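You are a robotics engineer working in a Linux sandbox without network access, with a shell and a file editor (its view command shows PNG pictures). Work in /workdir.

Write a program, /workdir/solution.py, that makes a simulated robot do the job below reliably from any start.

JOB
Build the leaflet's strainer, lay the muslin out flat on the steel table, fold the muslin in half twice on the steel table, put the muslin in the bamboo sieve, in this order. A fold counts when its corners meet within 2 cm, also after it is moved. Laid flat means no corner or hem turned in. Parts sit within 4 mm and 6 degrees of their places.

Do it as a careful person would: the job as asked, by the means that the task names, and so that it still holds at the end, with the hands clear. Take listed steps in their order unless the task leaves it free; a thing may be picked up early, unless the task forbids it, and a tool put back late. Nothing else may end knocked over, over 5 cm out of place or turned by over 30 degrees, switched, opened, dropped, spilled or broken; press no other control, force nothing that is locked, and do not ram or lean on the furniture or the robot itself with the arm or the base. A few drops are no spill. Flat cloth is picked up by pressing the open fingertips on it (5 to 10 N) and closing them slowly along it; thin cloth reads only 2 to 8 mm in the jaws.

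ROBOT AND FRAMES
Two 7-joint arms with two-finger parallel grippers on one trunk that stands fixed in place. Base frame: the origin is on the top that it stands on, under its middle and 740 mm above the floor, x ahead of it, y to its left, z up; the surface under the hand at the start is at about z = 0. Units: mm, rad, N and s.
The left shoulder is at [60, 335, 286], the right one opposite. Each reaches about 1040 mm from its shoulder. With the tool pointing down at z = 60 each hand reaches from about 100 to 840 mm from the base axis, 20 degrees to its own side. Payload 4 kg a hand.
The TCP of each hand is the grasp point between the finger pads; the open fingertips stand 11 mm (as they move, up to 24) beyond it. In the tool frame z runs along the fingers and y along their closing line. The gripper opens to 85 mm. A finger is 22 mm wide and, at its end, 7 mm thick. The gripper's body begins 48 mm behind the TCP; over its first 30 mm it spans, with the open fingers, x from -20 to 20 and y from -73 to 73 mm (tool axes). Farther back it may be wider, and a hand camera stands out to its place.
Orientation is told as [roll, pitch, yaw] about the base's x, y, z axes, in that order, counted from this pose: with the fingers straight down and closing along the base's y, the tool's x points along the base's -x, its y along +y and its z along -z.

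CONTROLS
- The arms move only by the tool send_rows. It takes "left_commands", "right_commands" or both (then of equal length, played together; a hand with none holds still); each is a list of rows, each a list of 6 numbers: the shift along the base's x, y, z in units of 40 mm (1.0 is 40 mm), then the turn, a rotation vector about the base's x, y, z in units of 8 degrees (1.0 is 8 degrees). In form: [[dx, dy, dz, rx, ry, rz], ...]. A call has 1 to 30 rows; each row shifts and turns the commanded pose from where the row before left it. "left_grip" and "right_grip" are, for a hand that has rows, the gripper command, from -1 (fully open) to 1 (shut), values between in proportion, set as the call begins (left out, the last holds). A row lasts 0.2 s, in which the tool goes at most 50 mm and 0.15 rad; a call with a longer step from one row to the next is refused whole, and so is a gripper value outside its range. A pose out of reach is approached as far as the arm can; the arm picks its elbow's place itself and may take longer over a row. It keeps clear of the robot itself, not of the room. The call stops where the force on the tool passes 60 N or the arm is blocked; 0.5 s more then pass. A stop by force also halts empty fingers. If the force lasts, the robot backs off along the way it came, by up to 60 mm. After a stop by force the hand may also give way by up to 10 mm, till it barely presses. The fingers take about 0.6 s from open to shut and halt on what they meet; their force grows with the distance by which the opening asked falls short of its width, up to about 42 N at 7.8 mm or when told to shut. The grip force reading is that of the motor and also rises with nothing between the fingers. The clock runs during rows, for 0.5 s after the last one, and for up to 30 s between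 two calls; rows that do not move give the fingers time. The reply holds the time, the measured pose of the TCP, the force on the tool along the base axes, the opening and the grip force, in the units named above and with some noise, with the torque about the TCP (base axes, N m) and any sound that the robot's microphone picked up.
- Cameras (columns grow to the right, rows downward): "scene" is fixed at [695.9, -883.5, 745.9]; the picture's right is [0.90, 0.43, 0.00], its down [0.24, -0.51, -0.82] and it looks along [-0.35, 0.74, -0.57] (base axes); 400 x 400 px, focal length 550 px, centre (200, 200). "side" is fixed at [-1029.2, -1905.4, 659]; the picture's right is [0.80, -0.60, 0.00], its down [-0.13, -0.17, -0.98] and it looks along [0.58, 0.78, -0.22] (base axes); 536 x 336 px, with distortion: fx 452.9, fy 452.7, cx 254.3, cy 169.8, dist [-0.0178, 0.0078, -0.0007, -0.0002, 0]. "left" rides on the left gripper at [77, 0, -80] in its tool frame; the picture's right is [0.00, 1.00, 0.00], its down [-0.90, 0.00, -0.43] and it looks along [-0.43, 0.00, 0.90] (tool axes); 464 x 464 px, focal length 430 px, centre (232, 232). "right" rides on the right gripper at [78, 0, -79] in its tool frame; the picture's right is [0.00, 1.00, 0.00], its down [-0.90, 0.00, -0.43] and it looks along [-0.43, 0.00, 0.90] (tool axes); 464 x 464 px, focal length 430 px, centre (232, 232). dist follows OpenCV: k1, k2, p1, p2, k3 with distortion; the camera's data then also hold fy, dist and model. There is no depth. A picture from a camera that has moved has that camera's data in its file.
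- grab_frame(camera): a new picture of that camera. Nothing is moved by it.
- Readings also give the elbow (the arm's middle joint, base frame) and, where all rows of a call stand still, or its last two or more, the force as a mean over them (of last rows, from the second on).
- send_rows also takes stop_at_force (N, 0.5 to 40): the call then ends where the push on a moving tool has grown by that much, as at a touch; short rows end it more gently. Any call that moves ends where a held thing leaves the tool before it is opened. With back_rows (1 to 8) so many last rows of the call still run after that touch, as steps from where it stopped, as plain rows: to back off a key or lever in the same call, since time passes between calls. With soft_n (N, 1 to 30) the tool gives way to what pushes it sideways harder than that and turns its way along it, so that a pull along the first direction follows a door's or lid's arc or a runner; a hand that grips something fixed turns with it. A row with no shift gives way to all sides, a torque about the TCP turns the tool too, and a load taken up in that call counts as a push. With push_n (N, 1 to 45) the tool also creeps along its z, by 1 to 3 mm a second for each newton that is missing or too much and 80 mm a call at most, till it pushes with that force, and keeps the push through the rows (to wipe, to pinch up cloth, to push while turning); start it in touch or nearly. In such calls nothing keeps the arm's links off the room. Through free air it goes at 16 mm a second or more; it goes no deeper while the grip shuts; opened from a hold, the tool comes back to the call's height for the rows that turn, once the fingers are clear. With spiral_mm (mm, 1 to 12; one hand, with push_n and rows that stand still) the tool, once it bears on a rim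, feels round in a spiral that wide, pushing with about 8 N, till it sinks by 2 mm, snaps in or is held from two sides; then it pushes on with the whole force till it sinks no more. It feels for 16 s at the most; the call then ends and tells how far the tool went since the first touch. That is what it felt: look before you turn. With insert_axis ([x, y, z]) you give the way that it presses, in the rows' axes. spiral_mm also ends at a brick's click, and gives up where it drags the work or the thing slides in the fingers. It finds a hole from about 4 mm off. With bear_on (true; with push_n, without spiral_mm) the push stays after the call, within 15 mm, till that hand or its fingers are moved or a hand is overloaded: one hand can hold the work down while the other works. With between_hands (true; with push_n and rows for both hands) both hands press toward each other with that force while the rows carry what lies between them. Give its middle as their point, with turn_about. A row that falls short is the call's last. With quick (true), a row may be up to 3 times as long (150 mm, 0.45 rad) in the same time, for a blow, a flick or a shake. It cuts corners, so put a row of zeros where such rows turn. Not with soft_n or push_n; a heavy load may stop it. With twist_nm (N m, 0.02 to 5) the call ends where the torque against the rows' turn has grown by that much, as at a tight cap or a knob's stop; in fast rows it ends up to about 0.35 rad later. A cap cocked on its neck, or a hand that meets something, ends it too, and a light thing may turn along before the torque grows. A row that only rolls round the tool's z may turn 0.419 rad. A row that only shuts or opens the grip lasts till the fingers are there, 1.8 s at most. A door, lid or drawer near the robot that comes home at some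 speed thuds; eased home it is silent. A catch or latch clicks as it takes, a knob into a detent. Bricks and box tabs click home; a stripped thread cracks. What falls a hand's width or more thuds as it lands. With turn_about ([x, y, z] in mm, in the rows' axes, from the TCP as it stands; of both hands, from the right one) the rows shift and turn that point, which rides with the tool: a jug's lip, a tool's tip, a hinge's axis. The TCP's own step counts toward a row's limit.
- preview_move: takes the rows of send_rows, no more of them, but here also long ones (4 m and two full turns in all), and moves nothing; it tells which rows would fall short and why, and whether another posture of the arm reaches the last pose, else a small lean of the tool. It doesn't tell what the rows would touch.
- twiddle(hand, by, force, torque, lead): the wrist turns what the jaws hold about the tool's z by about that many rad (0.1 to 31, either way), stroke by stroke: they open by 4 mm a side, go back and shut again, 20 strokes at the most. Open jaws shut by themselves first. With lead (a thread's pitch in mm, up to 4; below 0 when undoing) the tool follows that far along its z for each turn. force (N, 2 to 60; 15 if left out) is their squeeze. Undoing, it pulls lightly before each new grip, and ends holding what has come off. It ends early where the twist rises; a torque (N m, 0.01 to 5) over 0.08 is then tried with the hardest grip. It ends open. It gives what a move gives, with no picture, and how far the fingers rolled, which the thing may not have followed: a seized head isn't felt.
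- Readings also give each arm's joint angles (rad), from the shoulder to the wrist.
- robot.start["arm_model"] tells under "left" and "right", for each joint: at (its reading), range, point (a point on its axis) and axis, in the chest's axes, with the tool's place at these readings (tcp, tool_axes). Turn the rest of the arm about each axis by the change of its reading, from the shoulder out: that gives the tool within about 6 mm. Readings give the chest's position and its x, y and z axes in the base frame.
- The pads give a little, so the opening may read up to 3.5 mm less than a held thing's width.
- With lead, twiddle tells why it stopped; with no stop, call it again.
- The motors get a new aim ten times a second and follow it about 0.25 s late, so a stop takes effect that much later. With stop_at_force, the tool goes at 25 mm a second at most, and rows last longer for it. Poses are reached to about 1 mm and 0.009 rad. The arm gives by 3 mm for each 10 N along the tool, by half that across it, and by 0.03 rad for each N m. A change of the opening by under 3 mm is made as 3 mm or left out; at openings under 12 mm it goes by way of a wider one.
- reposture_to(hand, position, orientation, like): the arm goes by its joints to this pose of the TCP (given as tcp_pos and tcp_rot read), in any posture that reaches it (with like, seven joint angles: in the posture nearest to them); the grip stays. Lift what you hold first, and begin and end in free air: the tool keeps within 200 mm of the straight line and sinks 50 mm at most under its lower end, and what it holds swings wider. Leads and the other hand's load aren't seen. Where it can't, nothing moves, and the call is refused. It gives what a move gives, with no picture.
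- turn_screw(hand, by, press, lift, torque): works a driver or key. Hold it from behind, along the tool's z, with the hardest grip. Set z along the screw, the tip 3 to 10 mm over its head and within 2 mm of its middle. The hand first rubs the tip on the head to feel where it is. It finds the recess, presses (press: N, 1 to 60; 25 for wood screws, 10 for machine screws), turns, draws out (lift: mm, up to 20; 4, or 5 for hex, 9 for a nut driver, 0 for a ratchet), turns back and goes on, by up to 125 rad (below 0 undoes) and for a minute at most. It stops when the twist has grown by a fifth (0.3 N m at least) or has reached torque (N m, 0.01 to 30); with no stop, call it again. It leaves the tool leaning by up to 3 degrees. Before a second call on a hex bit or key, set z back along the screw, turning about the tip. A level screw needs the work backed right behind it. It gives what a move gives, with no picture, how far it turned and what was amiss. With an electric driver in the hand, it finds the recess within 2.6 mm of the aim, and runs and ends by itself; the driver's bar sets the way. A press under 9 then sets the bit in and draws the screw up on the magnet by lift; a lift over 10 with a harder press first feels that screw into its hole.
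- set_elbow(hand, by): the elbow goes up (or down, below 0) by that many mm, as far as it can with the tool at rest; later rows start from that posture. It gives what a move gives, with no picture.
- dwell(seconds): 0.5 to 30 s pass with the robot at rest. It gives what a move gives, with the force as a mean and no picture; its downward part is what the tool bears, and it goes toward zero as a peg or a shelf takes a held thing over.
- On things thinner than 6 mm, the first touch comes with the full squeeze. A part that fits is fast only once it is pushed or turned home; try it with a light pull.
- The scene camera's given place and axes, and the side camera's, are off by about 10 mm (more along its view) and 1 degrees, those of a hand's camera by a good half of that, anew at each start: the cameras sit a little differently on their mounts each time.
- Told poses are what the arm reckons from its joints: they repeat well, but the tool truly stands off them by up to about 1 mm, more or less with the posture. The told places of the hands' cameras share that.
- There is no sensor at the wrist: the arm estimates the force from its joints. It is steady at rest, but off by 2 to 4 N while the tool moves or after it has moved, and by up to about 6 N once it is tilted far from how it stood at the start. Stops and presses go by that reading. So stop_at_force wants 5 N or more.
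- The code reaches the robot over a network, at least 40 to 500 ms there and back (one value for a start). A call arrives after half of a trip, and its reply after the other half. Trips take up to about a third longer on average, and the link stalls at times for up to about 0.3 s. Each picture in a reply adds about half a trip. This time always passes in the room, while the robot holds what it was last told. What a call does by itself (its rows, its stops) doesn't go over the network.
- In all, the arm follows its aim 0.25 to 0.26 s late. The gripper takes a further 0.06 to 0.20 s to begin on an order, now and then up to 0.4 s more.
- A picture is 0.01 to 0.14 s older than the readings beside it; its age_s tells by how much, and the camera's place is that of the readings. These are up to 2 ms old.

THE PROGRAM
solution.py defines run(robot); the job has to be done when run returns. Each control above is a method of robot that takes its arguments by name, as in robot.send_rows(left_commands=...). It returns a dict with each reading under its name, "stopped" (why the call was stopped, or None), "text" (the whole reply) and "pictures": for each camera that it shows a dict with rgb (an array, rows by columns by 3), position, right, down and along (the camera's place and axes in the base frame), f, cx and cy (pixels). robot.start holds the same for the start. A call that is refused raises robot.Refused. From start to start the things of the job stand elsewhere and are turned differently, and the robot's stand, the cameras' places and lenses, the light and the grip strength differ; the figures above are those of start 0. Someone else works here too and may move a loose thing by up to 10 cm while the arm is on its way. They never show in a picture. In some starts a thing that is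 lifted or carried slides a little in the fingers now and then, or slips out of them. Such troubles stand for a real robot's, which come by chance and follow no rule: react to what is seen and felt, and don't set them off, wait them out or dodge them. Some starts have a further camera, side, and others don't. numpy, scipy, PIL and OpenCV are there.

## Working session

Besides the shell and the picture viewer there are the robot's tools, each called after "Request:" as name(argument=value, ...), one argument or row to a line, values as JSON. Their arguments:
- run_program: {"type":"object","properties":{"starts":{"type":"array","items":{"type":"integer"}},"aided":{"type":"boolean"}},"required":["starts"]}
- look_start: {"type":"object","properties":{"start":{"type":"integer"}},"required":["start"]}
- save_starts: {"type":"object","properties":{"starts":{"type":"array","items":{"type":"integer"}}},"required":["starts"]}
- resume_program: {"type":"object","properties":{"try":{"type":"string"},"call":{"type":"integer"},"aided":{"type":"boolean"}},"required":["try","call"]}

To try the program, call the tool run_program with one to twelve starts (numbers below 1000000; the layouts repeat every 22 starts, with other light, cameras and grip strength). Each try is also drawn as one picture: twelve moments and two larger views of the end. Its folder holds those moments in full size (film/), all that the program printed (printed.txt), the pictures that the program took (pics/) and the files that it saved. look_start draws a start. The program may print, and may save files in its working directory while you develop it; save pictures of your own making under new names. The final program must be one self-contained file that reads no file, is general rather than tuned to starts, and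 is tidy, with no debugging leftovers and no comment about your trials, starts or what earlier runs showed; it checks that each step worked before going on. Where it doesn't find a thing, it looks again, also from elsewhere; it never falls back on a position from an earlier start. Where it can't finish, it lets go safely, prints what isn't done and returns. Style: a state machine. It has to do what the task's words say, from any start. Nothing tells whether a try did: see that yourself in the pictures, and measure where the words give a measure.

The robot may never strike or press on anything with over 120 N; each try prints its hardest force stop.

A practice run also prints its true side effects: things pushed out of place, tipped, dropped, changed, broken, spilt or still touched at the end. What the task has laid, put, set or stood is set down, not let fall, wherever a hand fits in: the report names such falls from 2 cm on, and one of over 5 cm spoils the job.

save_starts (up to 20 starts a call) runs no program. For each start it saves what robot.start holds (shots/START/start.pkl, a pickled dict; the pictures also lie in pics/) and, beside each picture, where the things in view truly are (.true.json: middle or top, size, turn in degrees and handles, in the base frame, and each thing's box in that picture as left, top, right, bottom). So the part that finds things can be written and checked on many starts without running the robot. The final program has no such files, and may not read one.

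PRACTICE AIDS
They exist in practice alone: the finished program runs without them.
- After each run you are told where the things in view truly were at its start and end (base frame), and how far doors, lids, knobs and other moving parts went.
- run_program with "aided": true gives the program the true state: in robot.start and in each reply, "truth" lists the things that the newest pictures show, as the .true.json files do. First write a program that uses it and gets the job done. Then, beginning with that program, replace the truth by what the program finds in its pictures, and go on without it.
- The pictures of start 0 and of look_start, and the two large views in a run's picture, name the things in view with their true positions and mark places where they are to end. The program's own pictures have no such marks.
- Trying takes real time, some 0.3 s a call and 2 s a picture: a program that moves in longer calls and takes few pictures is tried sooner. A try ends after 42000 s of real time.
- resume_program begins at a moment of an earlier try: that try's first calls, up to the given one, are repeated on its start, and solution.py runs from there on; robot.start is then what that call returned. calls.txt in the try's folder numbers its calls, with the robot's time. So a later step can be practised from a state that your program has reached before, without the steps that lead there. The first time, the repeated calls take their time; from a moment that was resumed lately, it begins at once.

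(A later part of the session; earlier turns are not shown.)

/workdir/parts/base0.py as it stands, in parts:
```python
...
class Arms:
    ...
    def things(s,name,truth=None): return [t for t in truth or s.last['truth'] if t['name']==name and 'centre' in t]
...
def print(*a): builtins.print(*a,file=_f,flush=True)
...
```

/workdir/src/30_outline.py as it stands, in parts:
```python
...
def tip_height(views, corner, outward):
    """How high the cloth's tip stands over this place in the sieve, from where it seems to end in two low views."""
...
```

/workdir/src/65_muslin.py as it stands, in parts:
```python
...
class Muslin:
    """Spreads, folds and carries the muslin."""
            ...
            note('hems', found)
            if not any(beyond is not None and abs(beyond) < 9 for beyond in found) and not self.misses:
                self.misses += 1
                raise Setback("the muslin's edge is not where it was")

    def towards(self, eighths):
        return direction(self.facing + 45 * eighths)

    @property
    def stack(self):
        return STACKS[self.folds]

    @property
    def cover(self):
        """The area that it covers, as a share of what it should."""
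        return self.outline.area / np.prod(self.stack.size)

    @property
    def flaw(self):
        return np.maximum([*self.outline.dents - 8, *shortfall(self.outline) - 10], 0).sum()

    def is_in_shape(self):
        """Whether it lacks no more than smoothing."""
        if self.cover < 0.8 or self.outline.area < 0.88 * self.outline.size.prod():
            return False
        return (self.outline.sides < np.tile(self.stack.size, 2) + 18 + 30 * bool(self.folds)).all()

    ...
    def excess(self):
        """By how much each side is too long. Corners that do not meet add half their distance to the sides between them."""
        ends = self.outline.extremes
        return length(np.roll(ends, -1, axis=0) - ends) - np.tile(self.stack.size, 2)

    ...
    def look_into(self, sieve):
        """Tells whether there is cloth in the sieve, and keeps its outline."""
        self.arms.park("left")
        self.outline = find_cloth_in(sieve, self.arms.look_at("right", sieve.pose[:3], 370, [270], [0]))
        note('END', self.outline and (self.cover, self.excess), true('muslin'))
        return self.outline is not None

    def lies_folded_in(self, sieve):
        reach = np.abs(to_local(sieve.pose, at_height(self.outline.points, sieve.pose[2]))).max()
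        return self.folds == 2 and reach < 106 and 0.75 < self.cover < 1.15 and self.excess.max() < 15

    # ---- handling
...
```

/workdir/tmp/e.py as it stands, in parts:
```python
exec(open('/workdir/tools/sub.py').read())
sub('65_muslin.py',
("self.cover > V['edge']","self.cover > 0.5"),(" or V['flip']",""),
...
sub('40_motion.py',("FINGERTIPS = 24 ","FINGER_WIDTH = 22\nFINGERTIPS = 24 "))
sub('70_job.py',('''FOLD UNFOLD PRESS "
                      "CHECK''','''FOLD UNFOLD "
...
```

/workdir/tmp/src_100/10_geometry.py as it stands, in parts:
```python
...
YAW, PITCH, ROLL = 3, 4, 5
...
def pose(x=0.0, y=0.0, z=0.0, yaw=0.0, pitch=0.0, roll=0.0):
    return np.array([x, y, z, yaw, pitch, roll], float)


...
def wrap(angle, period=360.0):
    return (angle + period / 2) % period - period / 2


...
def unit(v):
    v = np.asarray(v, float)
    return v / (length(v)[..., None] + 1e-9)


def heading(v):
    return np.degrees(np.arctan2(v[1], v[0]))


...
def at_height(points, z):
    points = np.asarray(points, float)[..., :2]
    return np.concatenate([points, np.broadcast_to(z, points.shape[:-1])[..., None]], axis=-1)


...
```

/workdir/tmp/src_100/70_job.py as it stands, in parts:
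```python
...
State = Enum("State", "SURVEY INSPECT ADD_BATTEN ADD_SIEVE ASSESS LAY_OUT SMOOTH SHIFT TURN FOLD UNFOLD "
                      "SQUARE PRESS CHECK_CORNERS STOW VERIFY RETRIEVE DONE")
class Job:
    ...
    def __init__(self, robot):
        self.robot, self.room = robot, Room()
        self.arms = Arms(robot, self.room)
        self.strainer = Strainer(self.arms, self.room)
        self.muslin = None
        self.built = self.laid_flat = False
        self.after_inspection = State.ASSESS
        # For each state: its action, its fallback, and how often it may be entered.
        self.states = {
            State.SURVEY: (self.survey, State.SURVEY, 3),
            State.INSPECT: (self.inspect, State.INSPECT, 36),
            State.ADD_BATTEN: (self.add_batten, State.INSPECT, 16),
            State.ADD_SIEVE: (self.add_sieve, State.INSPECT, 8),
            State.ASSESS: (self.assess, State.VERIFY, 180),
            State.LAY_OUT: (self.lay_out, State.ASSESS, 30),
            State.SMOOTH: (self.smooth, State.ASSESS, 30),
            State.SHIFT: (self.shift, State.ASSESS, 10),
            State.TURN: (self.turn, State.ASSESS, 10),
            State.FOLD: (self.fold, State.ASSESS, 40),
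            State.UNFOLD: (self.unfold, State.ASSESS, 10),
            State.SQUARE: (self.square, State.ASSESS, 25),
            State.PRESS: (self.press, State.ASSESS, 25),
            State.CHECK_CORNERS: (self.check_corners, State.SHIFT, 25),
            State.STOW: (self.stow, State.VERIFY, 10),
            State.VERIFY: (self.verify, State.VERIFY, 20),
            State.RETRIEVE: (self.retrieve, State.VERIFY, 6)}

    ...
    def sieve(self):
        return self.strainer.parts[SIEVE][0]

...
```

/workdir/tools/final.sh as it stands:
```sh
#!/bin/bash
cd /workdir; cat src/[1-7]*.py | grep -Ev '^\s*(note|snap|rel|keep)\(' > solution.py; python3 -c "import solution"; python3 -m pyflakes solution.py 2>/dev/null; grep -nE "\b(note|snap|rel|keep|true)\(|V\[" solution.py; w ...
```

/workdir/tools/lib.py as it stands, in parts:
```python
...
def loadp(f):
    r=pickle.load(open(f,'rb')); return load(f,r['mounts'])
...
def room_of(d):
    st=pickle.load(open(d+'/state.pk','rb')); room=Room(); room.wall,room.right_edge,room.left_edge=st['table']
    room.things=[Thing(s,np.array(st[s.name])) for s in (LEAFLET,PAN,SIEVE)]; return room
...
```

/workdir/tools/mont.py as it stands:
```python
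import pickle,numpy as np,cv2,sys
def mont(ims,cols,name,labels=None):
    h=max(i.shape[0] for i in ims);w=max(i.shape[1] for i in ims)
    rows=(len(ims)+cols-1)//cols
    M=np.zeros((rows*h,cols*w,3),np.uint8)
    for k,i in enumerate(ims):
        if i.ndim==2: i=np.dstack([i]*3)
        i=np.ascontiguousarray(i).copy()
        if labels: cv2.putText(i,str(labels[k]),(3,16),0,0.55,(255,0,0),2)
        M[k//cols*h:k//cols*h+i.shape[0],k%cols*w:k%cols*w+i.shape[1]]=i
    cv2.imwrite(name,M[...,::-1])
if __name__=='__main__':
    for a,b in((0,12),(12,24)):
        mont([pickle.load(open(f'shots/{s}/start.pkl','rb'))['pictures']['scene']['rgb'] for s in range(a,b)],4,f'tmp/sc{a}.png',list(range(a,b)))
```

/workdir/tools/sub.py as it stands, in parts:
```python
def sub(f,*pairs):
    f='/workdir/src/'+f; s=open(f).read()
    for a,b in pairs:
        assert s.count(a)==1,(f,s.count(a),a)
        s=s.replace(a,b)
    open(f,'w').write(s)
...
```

```bash
cd /workdir; python3 - <<'E'
exec(open('/workdir/tools/sub.py').read())
sub('65_muslin.py',("""    @property
    def unevenness(self):
        \"\"\"The worst sign that the twice folded muslin's corners do not meet. Side by side, they make a blunt tip.\"\"\"
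        bluntness = 2 * ((self.loose_corner - self.outline.points) @ unit(self.loose_corner - self.place)).min()
        note('EXCESS', self.excess, self.fanning, bluntness)
        return max(self.excess.max(), self.fanning, bluntness)
""","""    @property
    def bluntness(self):
        \"\"\"How wide the tip at the loose corner is. Corners that lie side by side widen it.\"\"\"
        return 2 * ((self.loose_corner - self.outline.points) @ unit(self.loose_corner - self.place)).min()

    @property
    def unevenness(self):
        \"\"\"The worst sign that the twice folded muslin's corners do not meet.\"\"\"
        note('EXCESS', self.excess, self.fanning, self.bluntness)
        return max(self.excess.max(), self.fanning, self.bluntness)
"""),("""        return self.folds == 2 and reach < 106 and 0.75 < self.cover < 1.15 and self.excess.max() < 15
""","""        if not (self.folds == 2 and reach < 106 and 0.75 < self.cover < 1.15 and self.excess.max() < 15):
            return False
        self.place, self.facing = self.outline.middle, wrap(sieve.pose[YAW], 90) + 135 - 45 * self.loose
        corner, outward = at_height(self.loose_corner, sieve.pose[2] + 4), self.towards(self.loose)
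        views = [self.arms.look_at("right", corner - [*20 * outward, -8], 290, [heading(outward)], [tilt]) for tilt in (50, 70)]
        note('TIP', tip_height(views, corner, outward), self.bluntness)
        return np.hypot(tip_height(views, corner, outward) - 1, max(self.bluntness, 10)) < 20
"""))
sub('70_job.py',("State.INSPECT, 36)","State.INSPECT, 44)"),("State.VERIFY, 180)","State.VERIFY, 280)"),("(self.lay_out, State.ASSESS, 30)","(self.lay_out, State.ASSESS, 50)"),
("(self.smooth, State.ASSESS, 30)","(self.smooth, State.ASSESS, 50)"),("(self.shift, State.ASSESS, 10)","(self.shift, State.ASSESS, 20)"),("(self.turn, State.ASSESS, 10)","(self.turn, State.ASSESS, 20)"),
("(self.fold, State.ASSESS, 40)","(self.fold, State.ASSESS, 60)"),("(self.unfold, State.ASSESS, 10)","(self.unfold, State.ASSESS, 15)"),("(self.square, State.ASSESS, 25)","(self.square, State.ASSESS, 40)"),
("(self.press, State.ASSESS, 25)","(self.press, State.ASSESS, 40)"),("State.SHIFT, 25)","State.SHIFT, 40)"),("(self.stow, State.VERIFY, 10)","(self.stow, State.VERIFY, 15)"),("State.VERIFY, 20)","State.VERIFY, 40)"))
E
sed -n 25,70p src/10_geometry.py; tools/final.sh; cp solution.py tmp/final_v2.py; cp -r src tmp/src_104
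python3 - <<'E'
exec(open('/workdir/tools/lib.py').read())
note=lambda *a:print(*a); true=lambda n:0
d='/workdir/runs/102_start274'
ns=[int(m[1]) for l in open(d+'/log.txt') if (m:=re.match(r'\[(\d+) .*\] (LOW|END) ',l))]
vs=[loadp(f'{d}/p{n:03d}.pkl') for n in ns]
class A:
    def park(s,*a): pass
    def look_at(s,*a): print(a); return vs.pop(0)
room=room_of(d); M=Muslin(A(),room); M.folds=2; M.loose=3
print(M.look_into(room.things[2]),M.lies_folded_in(room.things[2]))
E
```

```text
SIDE = {"left": 1, "right": -1}
YAW, PITCH, ROLL = 3, 4, 5


class Setback(Exception):
    """A step did not work, but may be tried again."""


# ---------------------------------------------------------------- geometry

def pose(x=0.0, y=0.0, z=0.0, yaw=0.0, pitch=0.0, roll=0.0):
    return np.array([x, y, z, yaw, pitch, roll], float)


def axes_of(p):
    """The rotation matrix of a pose."""
    (cy, cp, cr), (sy, sp, sr) = np.cos(np.radians(p[3:])), np.sin(np.radians(p[3:]))
    return np.array([[cy * cp, cy * sp * sr - sy * cr, cy * sp * cr + sy * sr],
                     [sy * cp, sy * sp * sr + cy * cr, sy * sp * cr - cy * sr],
                     [-sp, cp * sr, cp * cr]])


def to_base(p, points):
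    return np.asarray(points, float) @ axes_of(p).T + p[:3]


def to_local(p, points):
    return (np.asarray(points, float) - p[:3]) @ axes_of(p)


def pose_from(place, axes, yaw_near):
    roll, pitch, yaw = Rotation.from_matrix(axes).as_euler("xyz", degrees=True)
    return pose(*place, yaw_near + wrap(yaw - yaw_near), pitch, roll)


def placed(frame, local):
    """A pose that is given in this frame, in the base frame."""
    return pose_from(to_base(frame, local[:3]), axes_of(frame) @ axes_of(local), frame[3] + local[3])


def seen_from(frame, p):
    """A pose that is given in the base frame, in this frame."""
    return pose_from(to_local(frame, p[:3]), axes_of(frame).T @ axes_of(p), p[3] - frame[3])


def wrap(angle, period=360.0):
  2228  13184 109387 solution.py
('right', array([ 340.2, -319.1,   83.8]), 370, [270], [0])
END (np.float64(1.0578187913942052), array([ 7. ,  6.7,  7.6, -1.5])) 0
('right', array([ 273.3, -253.9,   95.8]), 290, [np.float64(135.3707467528739)], [50])
('right', array([ 273.3, -253.9,   95.8]), 290, [np.float64(135.3707467528739)], [70])
TIP 15.985174846258772 6.064945105210945
True True
```

Request:
run_program(
  starts=[285,286,287,288,289,290,291,292,293,294,295,296],
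)

```text
start 285: the program ran to its end; ended at 3996 s after 1773 calls; force stops 0; side effects: muslin on the floor; picture: runs/104_start285/film.png
truly, at the start (base frame, mm): sieve batten middle [617.0, 275.0, 13.0], turned -107.0 degrees; sieve batten middle [465.0, 232.0, 13.0], turned -97.0 degrees; bamboo sieve middle [263.0, 221.0, 21.0], turned 10.0 degrees; muslin middle [279.0, -47.0, 15.0], its own corners [[398.0, -53.0, 1.0], [326.0, 3.0, 2.0], [189.0, -74.0, 1.0], [226.0, -156.0, 1.0]], 25% lying open; steel table top [320.0, -4.0, 0.0], turned 90.0 degrees; bamboo sieve top [263.0, 221.0, 4.0], turned -170.0 degrees; strainer leaflet middle [619.0, -98.0, 133.0], turned -88.0 degrees; blue syrup pan middle [340.0, -320.0, 38.0], turned 0.0 degrees; light switch rocker middle [735.0, 200.0, 453.0], turned to 7.0 degrees (shut -7.0, open 7.0)
truly, at the end (base frame, mm): sieve batten middle [341.0, -265.0, 79.0], turned -180.0 degrees; sieve batten middle [341.0, -375.0, 79.0], turned 0.0 degrees; bamboo sieve middle [339.0, -319.0, 104.0], turned 0.0 degrees; muslin middle [226.0, 456.0, -725.0], its own corners [[194.0, 543.0, -739.0], [310.0, 467.0, -739.0], [294.0, 352.0, -730.0], [226.0, 508.0, -727.0]], 23% lying open; steel table top [320.0, -4.0, 0.0], turned 90.0 degrees; bamboo sieve top [339.0, -319.0, 87.0], turned -180.0 degrees; blue syrup pan middle [340.0, -320.0, 38.0], turned 0.0 degrees; light switch rocker middle [735.0, 200.0, 453.0], turned to 7.0 degrees (shut -7.0, open 7.0)
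truly, parts that move: light switch rocker turns from -7 (shut) to 7 (open) degrees: 7 at the start, 7 to 7 on the way, 7 at the end
LAY_OUT: the muslin is not between the fingers
STOW: the fingers do not feel four layers at the corner
STOW: the fingers do not feel four layers at the corner
STOW: the fingers do not feel four layers at the corner
STOW: the fingers do not feel four layers at the corner
STOW: the fingers do not feel four layers at the corner
STOW: the fingers do not feel four layers at the corner
LAY_OUT: the right hand fell short of its place
ASSESS: the muslin is not in view on the table
ASSESS: the muslin is not in view on the table
ASSESS: the muslin is not in view on the table
ASSESS: the muslin is not in view on the table
ASSESS: the muslin is not in view on the table
ASSESS: the muslin is not in view on the table
ASSESS: the muslin is not in view on the table
ASSESS: the muslin is not in view on the table
ASSESS: the muslin is not in view on the table
ASSESS: the muslin is not in view on the table
ASSESS: the muslin is not in view on the table
ASSESS: the muslin is not in view on the table
ASSESS: the muslin is not in view on the table
ASSESS: the muslin is not in view on the table
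ASSESS: the muslin is not in view on the table
ASSESS: the muslin is not in view on the table
ASSESS: the muslin is not in view on the table
ASSESS: the muslin is not in view on the table
ASSESS: the muslin is not in view on the table
ASSESS: the muslin is not in view on the table
ASSESS: the muslin is not in view on the table
ASSESS: the muslin is not in view on the table
ASSESS: the muslin is not in view on the table
ASSESS: the muslin is not in view on the table
ASSESS: the muslin is not in view on the table
ASSESS: the muslin is not in view on the table
ASSESS: the muslin is not in view on the table
ASSESS: the muslin is not in view on the table
ASSESS: the muslin is not in view on the table
ASSESS: the muslin is not in view on the table
ASSESS: the muslin is not in view on the table
ASSESS: the muslin is not in view on the table
ASSESS: the muslin is not in view on the table
ASSESS: the muslin is not in view on the table
ASSESS: the muslin is not in view on the table
Not done: folding the muslin twice, putting the muslin in the sieve.

start 286: the program ran to its end; ended at 7372 s after 2837 calls; force stops 0; side effects: none; picture: runs/104_start286/film.png
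truly, at the start (base frame, mm): sieve batten middle [520.0, 203.0, 13.0], turned -94.0 degrees; sieve batten middle [342.0, 234.0, 13.0], turned -103.0 degrees; bamboo sieve middle [162.0, 147.0, 21.0], turned 3.0 degrees; muslin middle [270.0, -79.0, 14.0], its own corners [[385.0, -83.0, 1.0], [323.0, -18.0, 2.0], [193.0, -106.0, 1.0], [182.0, -171.0, 1.0]], 24% lying open; steel table top [320.0, -55.0, 0.0], turned 90.0 degrees; bamboo sieve top [162.0, 147.0, 4.0], turned -177.0 degrees; strainer leaflet middle [612.0, -175.0, 133.0], turned -95.0 degrees; blue syrup pan middle [340.0, -370.0, 38.0], turned 0.0 degrees
truly, at the end (base frame, mm): sieve batten middle [339.0, -316.0, 79.0], turned 0.0 degrees; sieve batten middle [340.0, -426.0, 79.0], turned 180.0 degrees; bamboo sieve middle [340.0, -370.0, 104.0], turned 0.0 degrees; muslin middle [383.0, 132.0, 6.0], its own corners [[361.0, 333.0, 5.0], [206.0, 77.0, 1.0], [489.0, -22.0, 4.0], [482.0, 132.0, 1.0]], 69% lying open; steel table top [320.0, -55.0, 0.0], turned 90.0 degrees; bamboo sieve top [340.0, -370.0, 87.0], turned 180.0 degrees; blue syrup pan middle [340.0, -370.0, 38.0], turned 0.0 degrees; strainer leaflet middle [612.0, -175.0, 133.0], turned -95.0 degrees
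LAY_OUT: the muslin is not between the fingers
LAY_OUT: the muslin is not between the fingers
LAY_OUT: the left hand fell short of its place
STOW: the fingers do not feel four layers at the corner
STOW: the fingers do not feel four layers at the corner
Not done: folding the muslin twice, putting the muslin in the sieve.

start 287: the program ran to its end; ended at 823 s after 364 calls; force stops 0; side effects: none; picture: runs/104_start287/film.png
truly, at the start (base frame, mm): sieve batten middle [402.0, 360.0, 13.0], turned -88.0 degrees; sieve batten middle [502.0, 361.0, 13.0], turned -74.0 degrees; bamboo sieve middle [261.0, 332.0, 21.0], turned 0.0 degrees; muslin middle [304.0, 47.0, 17.0], its own corners [[406.0, 7.0, 1.0], [360.0, 85.0, 2.0], [201.0, 85.0, 1.0], [269.0, -52.0, 1.0]], 20% lying open; bamboo sieve top [261.0, 332.0, 4.0], turned -180.0 degrees; strainer leaflet middle [545.0, -37.0, 133.0], turned -93.0 degrees; blue syrup pan middle [290.0, -270.0, 38.0], turned 0.0 degrees; light switch rocker middle [684.0, 250.0, 453.0], turned to 7.0 degrees (shut -7.0, open 7.0)
truly, at the end (base frame, mm): sieve batten middle [289.0, -215.0, 79.0], turned 0.0 degrees; sieve batten middle [290.0, -325.0, 79.0], turned 0.0 degrees; bamboo sieve middle [291.0, -269.0, 104.0], turned 0.0 degrees; muslin middle [304.0, -267.0, 94.0], its own corners [[219.0, -207.0, 88.0], [222.0, -209.0, 89.0], [217.0, -211.0, 90.0], [227.0, -213.0, 93.0]], 22% lying open; steel table top [270.0, 46.0, 0.0], turned 90.0 degrees; bamboo sieve top [291.0, -269.0, 87.0], turned 180.0 degrees; light switch rocker middle [684.0, 250.0, 453.0], turned to 7.0 degrees (shut -7.0, open 7.0); blue syrup pan middle [290.0, -270.0, 38.0], turned 0.0 degrees
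truly, parts that move: light switch rocker turns from -7 (shut) to 7 (open) degrees: 7 at the start, 7 to 7 on the way, 7 at the end
Done.

start 288: the program ran to its end; ended at 1078 s after 488 calls; force stops 0; side effects: none; picture: runs/104_start288/film.png
truly, at the start (base frame, mm): sieve batten middle [411.0, 174.0, 13.0], turned -99.0 degrees; sieve batten middle [571.0, 226.0, 13.0], turned -63.0 degrees; bamboo sieve middle [206.0, 151.0, 21.0], turned -90.0 degrees; muslin middle [327.0, -89.0, 14.0], its own corners [[438.0, -74.0, 1.0], [353.0, -16.0, 1.0], [257.0, -122.0, 2.0], [345.0, -202.0, 2.0]], 23% lying open; steel table top [320.0, -54.0, 0.0], turned 90.0 degrees; bamboo sieve top [206.0, 151.0, 4.0], turned 90.0 degrees; strainer leaflet middle [595.0, -177.0, 133.0], turned -95.0 degrees; blue syrup pan middle [340.0, -370.0, 38.0], turned 0.0 degrees; light switch rocker middle [734.0, 150.0, 453.0], turned to 7.0 degrees (shut -7.0, open 7.0)
truly, at the end (base frame, mm): sieve batten middle [341.0, -425.0, 79.0], turned 0.0 degrees; sieve batten middle [340.0, -314.0, 79.0], turned 0.0 degrees; bamboo sieve middle [340.0, -371.0, 104.0], turned -90.0 degrees; muslin middle [338.0, -369.0, 90.0], its own corners [[252.0, -296.0, 88.0], [260.0, -291.0, 88.0], [262.0, -302.0, 99.0], [264.0, -302.0, 91.0]], 26% lying open; steel table top [320.0, -54.0, 0.0], turned 90.0 degrees; bamboo sieve top [340.0, -371.0, 87.0], turned 180.0 degrees; blue syrup pan middle [340.0, -370.0, 38.0], turned 0.0 degrees; strainer leaflet middle [595.0, -177.0, 133.0], turned -95.0 degrees
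truly, parts that move: light switch rocker turns from -7 (shut) to 7 (open) degrees: 7 at the start, 7 to 7 on the way, 7 at the end
ADD_BATTEN: stopped in row 17 (right hand): the held thing left the tool; the commanded pose is now the measured one
LAY_OUT: stopped in row 3 (right hand): the held thing left the tool; the commanded pose is now the measured one
Done.

start 289: the program ran to its end; ended at 8650 s after 3289 calls; force stops 0; side effects: none; picture: runs/104_start289/film.png
truly, at the start (base frame, mm): sieve batten middle [441.0, 201.0, 13.0], turned -97.0 degrees; sieve batten middle [594.0, 263.0, 13.0], turned -97.0 degrees; bamboo sieve middle [253.0, 229.0, 21.0], turned 81.0 degrees; muslin middle [241.0, -55.0, 17.0], its own corners [[346.0, -100.0, 1.0], [317.0, -2.0, 1.0], [139.0, -34.0, 1.0], [206.0, -158.0, 1.0]], 23% lying open; steel table top [320.0, -55.0, 0.0], turned 90.0 degrees; bamboo sieve top [253.0, 229.0, 4.0], turned -99.0 degrees; strainer leaflet middle [590.0, -122.0, 133.0], turned -89.0 degrees; blue syrup pan middle [340.0, -370.0, 38.0], turned 0.0 degrees; light switch rocker middle [735.0, 150.0, 453.0], turned to 7.0 degrees (shut -7.0, open 7.0)
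truly, at the end (base frame, mm): sieve batten middle [341.0, -426.0, 79.0], turned 180.0 degrees; sieve batten middle [340.0, -316.0, 79.0], turned 180.0 degrees; bamboo sieve middle [341.0, -371.0, 104.0], turned 90.0 degrees; muslin middle [314.0, 88.0, 2.0], its own corners [[439.0, 265.0, 1.0], [143.0, 197.0, 1.0], [194.0, -97.0, 2.0], [457.0, -3.0, 24.0]], 91% lying open; steel table top [320.0, -55.0, 0.0], turned 90.0 degrees; bamboo sieve top [341.0, -371.0, 87.0], turned 180.0 degrees; blue syrup pan middle [340.0, -370.0, 38.0], turned 0.0 degrees; strainer leaflet middle [590.0, -122.0, 133.0], turned -89.0 degrees; light switch rocker middle [735.0, 150.0, 453.0], turned to 7.0 degrees (shut -7.0, open 7.0)
truly, parts that move: light switch rocker turns from -7 (shut) to 7 (open) degrees: 7 at the start, 7 to 7 on the way, 7 at the end
LAY_OUT: stopped in row 3 (right hand): the held thing left the tool; the commanded pose is now the measured one
STOW: the fingers do not feel four layers at the corner
STOW: the fingers do not feel four layers at the corner
LAY_OUT: the muslin is not between the fingers
LAY_OUT: the muslin is not between the fingers
LAY_OUT: the muslin is not between the fingers
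LAY_OUT: the muslin is not between the fingers
LAY_OUT: the muslin is not between the fingers
LAY_OUT: the muslin is not between the fingers
LAY_OUT: stopped in row 3 (right hand): the held thing left the tool; the commanded pose is now the measured one
STOW: the fingers do not feel four layers at the corner
STOW: the fingers do not feel four layers at the corner
STOW: the fingers do not feel four layers at the corner
STOW: the fingers do not feel four layers at the corner
LAY_OUT: the right hand fell short of its place
STOW: the fingers do not feel four layers at the corner
STOW: the fingers do not feel four layers at the corner
Not done: folding the muslin twice, putting the muslin in the sieve.

start 290: the program ran to its end; ended at 735 s after 281 calls; force stops 0; side effects: none; picture: runs/104_start290/film.png
truly, at the start (base frame, mm): sieve batten middle [461.0, 293.0, 13.0], turned -87.0 degrees; sieve batten middle [596.0, 263.0, 13.0], turned -66.0 degrees; bamboo sieve middle [284.0, 243.0, 21.0], turned 165.0 degrees; muslin middle [324.0, -47.0, 14.0], its own corners [[443.0, -46.0, 1.0], [369.0, 4.0, 1.0], [231.0, -73.0, 1.0], [270.0, -164.0, 1.0]], 26% lying open; bamboo sieve top [284.0, 243.0, 4.0], turned -15.0 degrees; strainer leaflet middle [591.0, -132.0, 133.0], turned -88.0 degrees; light switch rocker middle [735.0, 200.0, 453.0], turned to 7.0 degrees (shut -7.0, open 7.0); blue syrup pan middle [340.0, -320.0, 38.0], turned 0.0 degrees
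truly, at the end (base frame, mm): sieve batten middle [340.0, -377.0, 79.0], turned 0.0 degrees; sieve batten middle [340.0, -267.0, 79.0], turned 0.0 degrees; bamboo sieve middle [341.0, -320.0, 104.0], turned 180.0 degrees; muslin middle [345.0, -322.0, 90.0], its own corners [[262.0, -247.0, 96.0], [273.0, -250.0, 100.0], [271.0, -251.0, 100.0], [276.0, -245.0, 88.0]], 26% lying open; steel table top [320.0, -4.0, 0.0], turned 90.0 degrees; bamboo sieve top [341.0, -320.0, 87.0], turned 180.0 degrees; blue syrup pan middle [340.0, -321.0, 38.0], turned 0.0 degrees; light switch rocker middle [735.0, 200.0, 453.0], turned to 7.0 degrees (shut -7.0, open 7.0); strainer leaflet middle [591.0, -132.0, 133.0], turned -88.0 degrees
truly, parts that move: light switch rocker turns from -7 (shut) to 7 (open) degrees: 7 at the start, 7 to 7 on the way, 7 at the end
Done.

start 291: the program ran to its end; ended at 1337 s after 567 calls; force stops 0; side effects: none; picture: runs/104_start291/film.png
truly, at the start (base frame, mm): sieve batten middle [433.0, 271.0, 13.0], turned -93.0 degrees; sieve batten middle [573.0, 263.0, 13.0], turned -107.0 degrees; bamboo sieve middle [277.0, 226.0, 21.0], turned 8.0 degrees; muslin middle [345.0, -60.0, 15.0], its own corners [[461.0, -95.0, 3.0], [402.0, -29.0, 1.0], [254.0, -65.0, 1.0], [276.0, -157.0, 1.0]], 25% lying open; steel table top [320.0, -4.0, 0.0], turned 90.0 degrees; bamboo sieve top [277.0, 226.0, 4.0], turned -172.0 degrees; strainer leaflet middle [577.0, -129.0, 133.0], turned -91.0 degrees; blue syrup pan middle [340.0, -320.0, 38.0], turned 0.0 degrees; light switch rocker middle [734.0, 200.0, 453.0], turned to 7.0 degrees (shut -7.0, open 7.0)
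truly, at the end (base frame, mm): sieve batten middle [340.0, -375.0, 79.0], turned 0.0 degrees; sieve batten middle [340.0, -265.0, 79.0], turned 180.0 degrees; bamboo sieve middle [341.0, -320.0, 104.0], turned 0.0 degrees; muslin middle [339.0, -330.0, 90.0], its own corners [[258.0, -265.0, 100.0], [264.0, -258.0, 88.0], [255.0, -260.0, 94.0], [256.0, -263.0, 95.0]], 26% lying open; steel table top [320.0, -4.0, 0.0], turned 90.0 degrees; bamboo sieve top [341.0, -320.0, 87.0], turned 180.0 degrees; blue syrup pan middle [340.0, -320.0, 38.0], turned 0.0 degrees; light switch rocker middle [734.0, 200.0, 453.0], turned to 7.0 degrees (shut -7.0, open 7.0); strainer leaflet middle [577.0, -133.0, 133.0], turned -91.0 degrees
truly, parts that move: light switch rocker turns from -7 (shut) to 7 (open) degrees: 7 at the start, 7 to 7 on the way, 7 at the end
LAY_OUT: the muslin is not between the fingers
LAY_OUT: the muslin is not between the fingers
Done.

start 292: the program ran to its end; ended at 4211 s after 1588 calls; force stops 0; side effects: none; picture: runs/104_start292/film.png
truly, at the start (base frame, mm): sieve batten middle [459.0, 272.0, 13.0], turned -90.0 degrees; sieve batten middle [621.0, 278.0, 13.0], turned -93.0 degrees; bamboo sieve middle [248.0, 204.0, 21.0], turned 9.0 degrees; muslin middle [382.0, -44.0, 13.0], its own corners [[496.0, -64.0, 1.0], [445.0, 15.0, 2.0], [317.0, -115.0, 1.0], [361.0, -146.0, 1.0]], 23% lying open; bamboo sieve top [248.0, 204.0, 4.0], turned -171.0 degrees; strainer leaflet middle [612.0, -137.0, 133.0], turned -88.0 degrees; light switch rocker middle [735.0, 200.0, 453.0], turned to 7.0 degrees (shut -7.0, open 7.0); blue syrup pan middle [340.0, -320.0, 38.0], turned 0.0 degrees
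truly, at the end (base frame, mm): sieve batten middle [341.0, -375.0, 79.0], turned 0.0 degrees; sieve batten middle [341.0, -265.0, 79.0], turned -180.0 degrees; bamboo sieve middle [341.0, -318.0, 104.0], turned 0.0 degrees; muslin middle [301.0, 220.0, 4.0], its own corners [[279.0, 329.0, 3.0], [287.0, 324.0, 1.0], [281.0, 323.0, 11.0], [278.0, 327.0, 3.0]], 25% lying open; bamboo sieve top [341.0, -318.0, 87.0], turned -180.0 degrees; blue syrup pan middle [340.0, -320.0, 38.0], turned 0.0 degrees; light switch rocker middle [735.0, 200.0, 453.0], turned to 7.0 degrees (shut -7.0, open 7.0); strainer leaflet middle [612.0, -137.0, 133.0], turned -88.0 degrees
truly, parts that move: light switch rocker turns from -7 (shut) to 7 (open) degrees: 7 at the start, 7 to 7 on the way, 7 at the end
ADD_BATTEN: the batten is not between the fingers
LAY_OUT: the muslin is not between the fingers
STOW: the muslin has not come to the table's edge
FOLD: the muslin's edge is not where it was
STOW: the fingers do not feel four layers at the corner
STOW: the fingers do not feel four layers at the corner
STOW: the fingers do not feel four layers at the corner
STOW: the muslin has not come to the table's edge
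STOW: the muslin has not come to the table's edge
STOW: the muslin has not come to the table's edge
STOW: the fingers do not feel four layers at the corner
UNFOLD: the muslin is not between the fingers
LAY_OUT: the muslin is not between the fingers
STOW: the fingers do not feel four layers at the corner
STOW: the muslin has not come to the table's edge
STOW: the muslin has not come to the table's edge
STOW: the muslin has not come to the table's edge
STOW: the muslin has not come to the table's edge
STOW: the muslin has not come to the table's edge
STOW: the muslin has not come to the table's edge
Not done: putting the muslin in the sieve.

start 293: the program ran to its end; ended at 1553 s after 644 calls; force stops 0; side effects: none; picture: runs/104_start293/film.png
truly, at the start (base frame, mm): sieve batten middle [474.0, 302.0, 13.0], turned -90.0 degrees; sieve batten middle [592.0, 279.0, 13.0], turned 89.0 degrees; bamboo sieve middle [295.0, 264.0, 21.0], turned 170.0 degrees; muslin middle [302.0, -28.0, 11.0], its own corners [[416.0, -55.0, 1.0], [367.0, 20.0, 2.0], [212.0, -26.0, 1.0], [192.0, -158.0, 1.0]], 30% lying open; steel table top [320.0, -4.0, 0.0], turned 90.0 degrees; bamboo sieve top [295.0, 264.0, 4.0], turned -10.0 degrees; strainer leaflet middle [593.0, -94.0, 133.0], turned -91.0 degrees; light switch rocker middle [735.0, 200.0, 453.0], turned to 7.0 degrees (shut -7.0, open 7.0); blue syrup pan middle [340.0, -320.0, 38.0], turned 0.0 degrees
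truly, at the end (base frame, mm): sieve batten middle [341.0, -375.0, 79.0], turned 0.0 degrees; sieve batten middle [340.0, -265.0, 79.0], turned 0.0 degrees; bamboo sieve middle [341.0, -320.0, 104.0], turned -180.0 degrees; muslin middle [341.0, -325.0, 96.0], its own corners [[267.0, -256.0, 91.0], [270.0, -260.0, 97.0], [273.0, -249.0, 88.0], [264.0, -251.0, 88.0]], 24% lying open; steel table top [320.0, -4.0, 0.0], turned 90.0 degrees; bamboo sieve top [341.0, -320.0, 87.0], turned -180.0 degrees; blue syrup pan middle [340.0, -320.0, 38.0], turned 0.0 degrees; light switch rocker middle [735.0, 200.0, 453.0], turned to 7.0 degrees (shut -7.0, open 7.0)
truly, parts that move: light switch rocker turns from -7 (shut) to 7 (open) degrees: 7 at the start, 7 to 7 on the way, 7 at the end
LAY_OUT: row 8 steps farther than a row can; nothing moved
LAY_OUT: stopped in row 21 (left hand): the arm was blocked (arm near the robot's body); the commanded pose is now the measured one
LAY_OUT: stopped in row 11 (left hand): the arm was blocked (arm near the robot's body); the commanded pose is now the measured one
LAY_OUT: stopped in row 11 (left hand): the arm was blocked (arm near the robot's body); the commanded pose is now the measured one
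LAY_OUT: stopped in row 11 (left hand): the arm was blocked (arm near the robot's body); the commanded pose is now the measured one
LAY_OUT: stopped in row 11 (left hand): the arm was blocked (arm near the robot's body); the commanded pose is now the measured one
Done.

start 294: the program ran to its end; ended at 3263 s after 1341 calls; force stops 0; side effects: none; picture: runs/104_start294/film.png
truly, at the start (base frame, mm): sieve batten middle [455.0, 307.0, 13.0], turned -90.0 degrees; sieve batten middle [605.0, 271.0, 13.0], turned -72.0 degrees; bamboo sieve middle [269.0, 246.0, 21.0], turned 28.0 degrees; muslin middle [327.0, -68.0, 15.0], its own corners [[445.0, -82.0, 1.0], [393.0, -8.0, 1.0], [276.0, -82.0, 4.0], [253.0, -160.0, 1.0]], 24% lying open; steel table top [320.0, -4.0, 0.0], turned 90.0 degrees; bamboo sieve top [269.0, 246.0, 4.0], turned -152.0 degrees; strainer leaflet middle [608.0, -121.0, 133.0], turned -95.0 degrees; blue syrup pan middle [340.0, -320.0, 38.0], turned 0.0 degrees
truly, at the end (base frame, mm): sieve batten middle [339.0, -376.0, 79.0], turned 0.0 degrees; sieve batten middle [340.0, -265.0, 79.0], turned 0.0 degrees; bamboo sieve middle [342.0, -320.0, 104.0], turned 0.0 degrees; muslin middle [347.0, -324.0, 90.0], its own corners [[267.0, -251.0, 97.0], [270.0, -247.0, 96.0], [270.0, -251.0, 90.0], [289.0, -262.0, 100.0]], 26% lying open; steel table top [320.0, -4.0, 0.0], turned 90.0 degrees; bamboo sieve top [342.0, -320.0, 87.0], turned 180.0 degrees; blue syrup pan middle [340.0, -320.0, 38.0], turned 0.0 degrees; strainer leaflet middle [608.0, -121.0, 133.0], turned -95.0 degrees
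STOW: the fingers do not feel four layers at the corner
STOW: the fingers do not feel four layers at the corner
STOW: the fingers do not feel four layers at the corner
STOW: the fingers do not feel four layers at the corner
Done.

start 295: the program ran to its end; ended at 2684 s after 1019 calls; force stops 0; side effects: none; picture: runs/104_start295/film.png
truly, at the start (base frame, mm): sieve batten middle [465.0, 250.0, 13.0], turned -90.0 degrees; sieve batten middle [602.0, 236.0, 13.0], turned 137.0 degrees; bamboo sieve middle [283.0, 208.0, 21.0], turned 72.0 degrees; muslin middle [299.0, -77.0, 16.0], its own corners [[401.0, -110.0, 1.0], [358.0, -21.0, 2.0], [204.0, -40.0, 4.0], [217.0, -161.0, 1.0]], 21% lying open; steel table top [320.0, -54.0, 0.0], turned 90.0 degrees; bamboo sieve top [283.0, 208.0, 4.0], turned -108.0 degrees; light switch rocker middle [734.0, 150.0, 453.0], turned to 7.0 degrees (shut -7.0, open 7.0); strainer leaflet middle [620.0, -113.0, 133.0], turned -93.0 degrees; blue syrup pan middle [340.0, -370.0, 38.0], turned 0.0 degrees
truly, at the end (base frame, mm): sieve batten middle [341.0, -426.0, 79.0], turned 0.0 degrees; sieve batten middle [340.0, -316.0, 79.0], turned 180.0 degrees; bamboo sieve middle [340.0, -371.0, 104.0], turned 90.0 degrees; muslin middle [342.0, -378.0, 91.0], its own corners [[271.0, -298.0, 94.0], [282.0, -316.0, 101.0], [262.0, -306.0, 96.0], [263.0, -305.0, 88.0]], 26% lying open; steel table top [320.0, -54.0, 0.0], turned 90.0 degrees; bamboo sieve top [340.0, -371.0, 87.0], turned -180.0 degrees; blue syrup pan middle [340.0, -370.0, 38.0], turned 0.0 degrees
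truly, parts that move: light switch rocker turns from -7 (shut) to 7 (open) degrees: 7 at the start, 7 to 7 on the way, 7 at the end
UNFOLD: the muslin is not between the fingers
Done.

start 296: the program ran to its end; ended at 3072 s after 1257 calls; force stops 0; side effects: none; picture: runs/104_start296/film.png
truly, at the start (base frame, mm): sieve batten middle [448.0, 312.0, 13.0], turned -98.0 degrees; sieve batten middle [594.0, 312.0, 13.0], turned -66.0 degrees; bamboo sieve middle [244.0, 220.0, 21.0], turned 95.0 degrees; muslin middle [380.0, -42.0, 16.0], its own corners [[486.0, -92.0, 1.0], [465.0, 6.0, 2.0], [295.0, -72.0, 1.0], [323.0, -144.0, 1.0]], 24% lying open; steel table top [320.0, -4.0, 0.0], turned 90.0 degrees; bamboo sieve top [244.0, 220.0, 4.0], turned -85.0 degrees; light switch rocker middle [734.0, 200.0, 453.0], turned to 7.0 degrees (shut -7.0, open 7.0); strainer leaflet middle [600.0, -118.0, 133.0], turned -83.0 degrees; blue syrup pan middle [340.0, -320.0, 38.0], turned 0.0 degrees
truly, at the end (base frame, mm): sieve batten middle [340.0, -375.0, 79.0], turned 0.0 degrees; sieve batten middle [340.0, -265.0, 79.0], turned 0.0 degrees; bamboo sieve middle [340.0, -320.0, 104.0], turned 90.0 degrees; muslin middle [352.0, -319.0, 93.0], its own corners [[269.0, -263.0, 100.0], [272.0, -270.0, 93.0], [265.0, -261.0, 88.0], [266.0, -264.0, 92.0]], 23% lying open; steel table top [320.0, -4.0, 0.0], turned 90.0 degrees; bamboo sieve top [340.0, -320.0, 87.0], turned -180.0 degrees; blue syrup pan middle [340.0, -320.0, 38.0], turned 0.0 degrees; light switch rocker middle [734.0, 200.0, 453.0], turned to 7.0 degrees (shut -7.0, open 7.0); strainer leaflet middle [600.0, -118.0, 133.0], turned -83.0 degrees
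truly, parts that move: light switch rocker turns from -7 (shut) to 7 (open) degrees: 7 at the start, 7 to 7 on the way, 7 at the end
LAY_OUT: the left hand fell short of its place
LAY_OUT: stopped in row 3 (right hand): the held thing left the tool; the commanded pose is now the measured one
LAY_OUT: the right hand fell short of its place
Done.
```

```bash
cd /workdir; d=runs/104_start289; ls $d; ls $d/pics | wc -l; ls $d/pics | head -8; cat $d/pics/$(ls $d/pics | grep json | sed -n 30p); echo; cat tmp/d3.py; for d in runs/104*; do echo $d $(ls $d/pics | grep -c png) $(stat -c %y $d/film.png | cut -c12-19); done; nproc; df -h /workdir | tail -1
```

```text
calls.txt
film
film.png
pics
printed.txt
solution.py
1138
000_left.json
000_left.png
000_right.json
000_right.png
000_scene.json
000_scene.png
000_side.json
000_side.png
{"position": [330.5, 73.9, 531.0], "right": [1.0, -0.0057, -0.005], "down": [-0.0048, -0.9855, 0.1695], "along": [-0.0059, -0.1694, -0.9855], "f": 429.6, "cx": 232.0, "cy": 232.0, "age_s": 0.097}
import sys,glob,json,cv2,numpy as np
sys.path.insert(0,'tools')
from mont import mont
ims=[];names=[]
for s in sys.argv[1:]:
    fs=sorted(glob.glob(f'runs/{s}/pics/*.png'),key=lambda f:int(f.split('/')[-1].split('_')[0]))
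    print([f.split('/')[-1][:-4] for f in fs[-12:]])
    for f in [fs[k] for k in (-10,-8,-5,-3)]:
        im=cv2.imread(f)[::-1,::-1,::-1]; ims.append(im); names.append(s[-3:]+' '+f.split('/')[-1])
mont(ims,4,'tmp/v.png',names)
runs/104_start285 561 00:00:00
runs/104_start286 470 00:00:00
runs/104_start287 95 00:00:00
runs/104_start288 122 00:00:00
runs/104_start289 569 00:00:00
runs/104_start290 79 00:00:00
runs/104_start291 129 00:00:00
runs/104_start292 359 00:00:00
runs/104_start293 151 00:00:00
runs/104_start294 249 00:00:00
runs/104_start295 181 00:00:00
runs/104_start296 248 00:00:00
2
/dev/vda        252G   24G   58G  29% /
```

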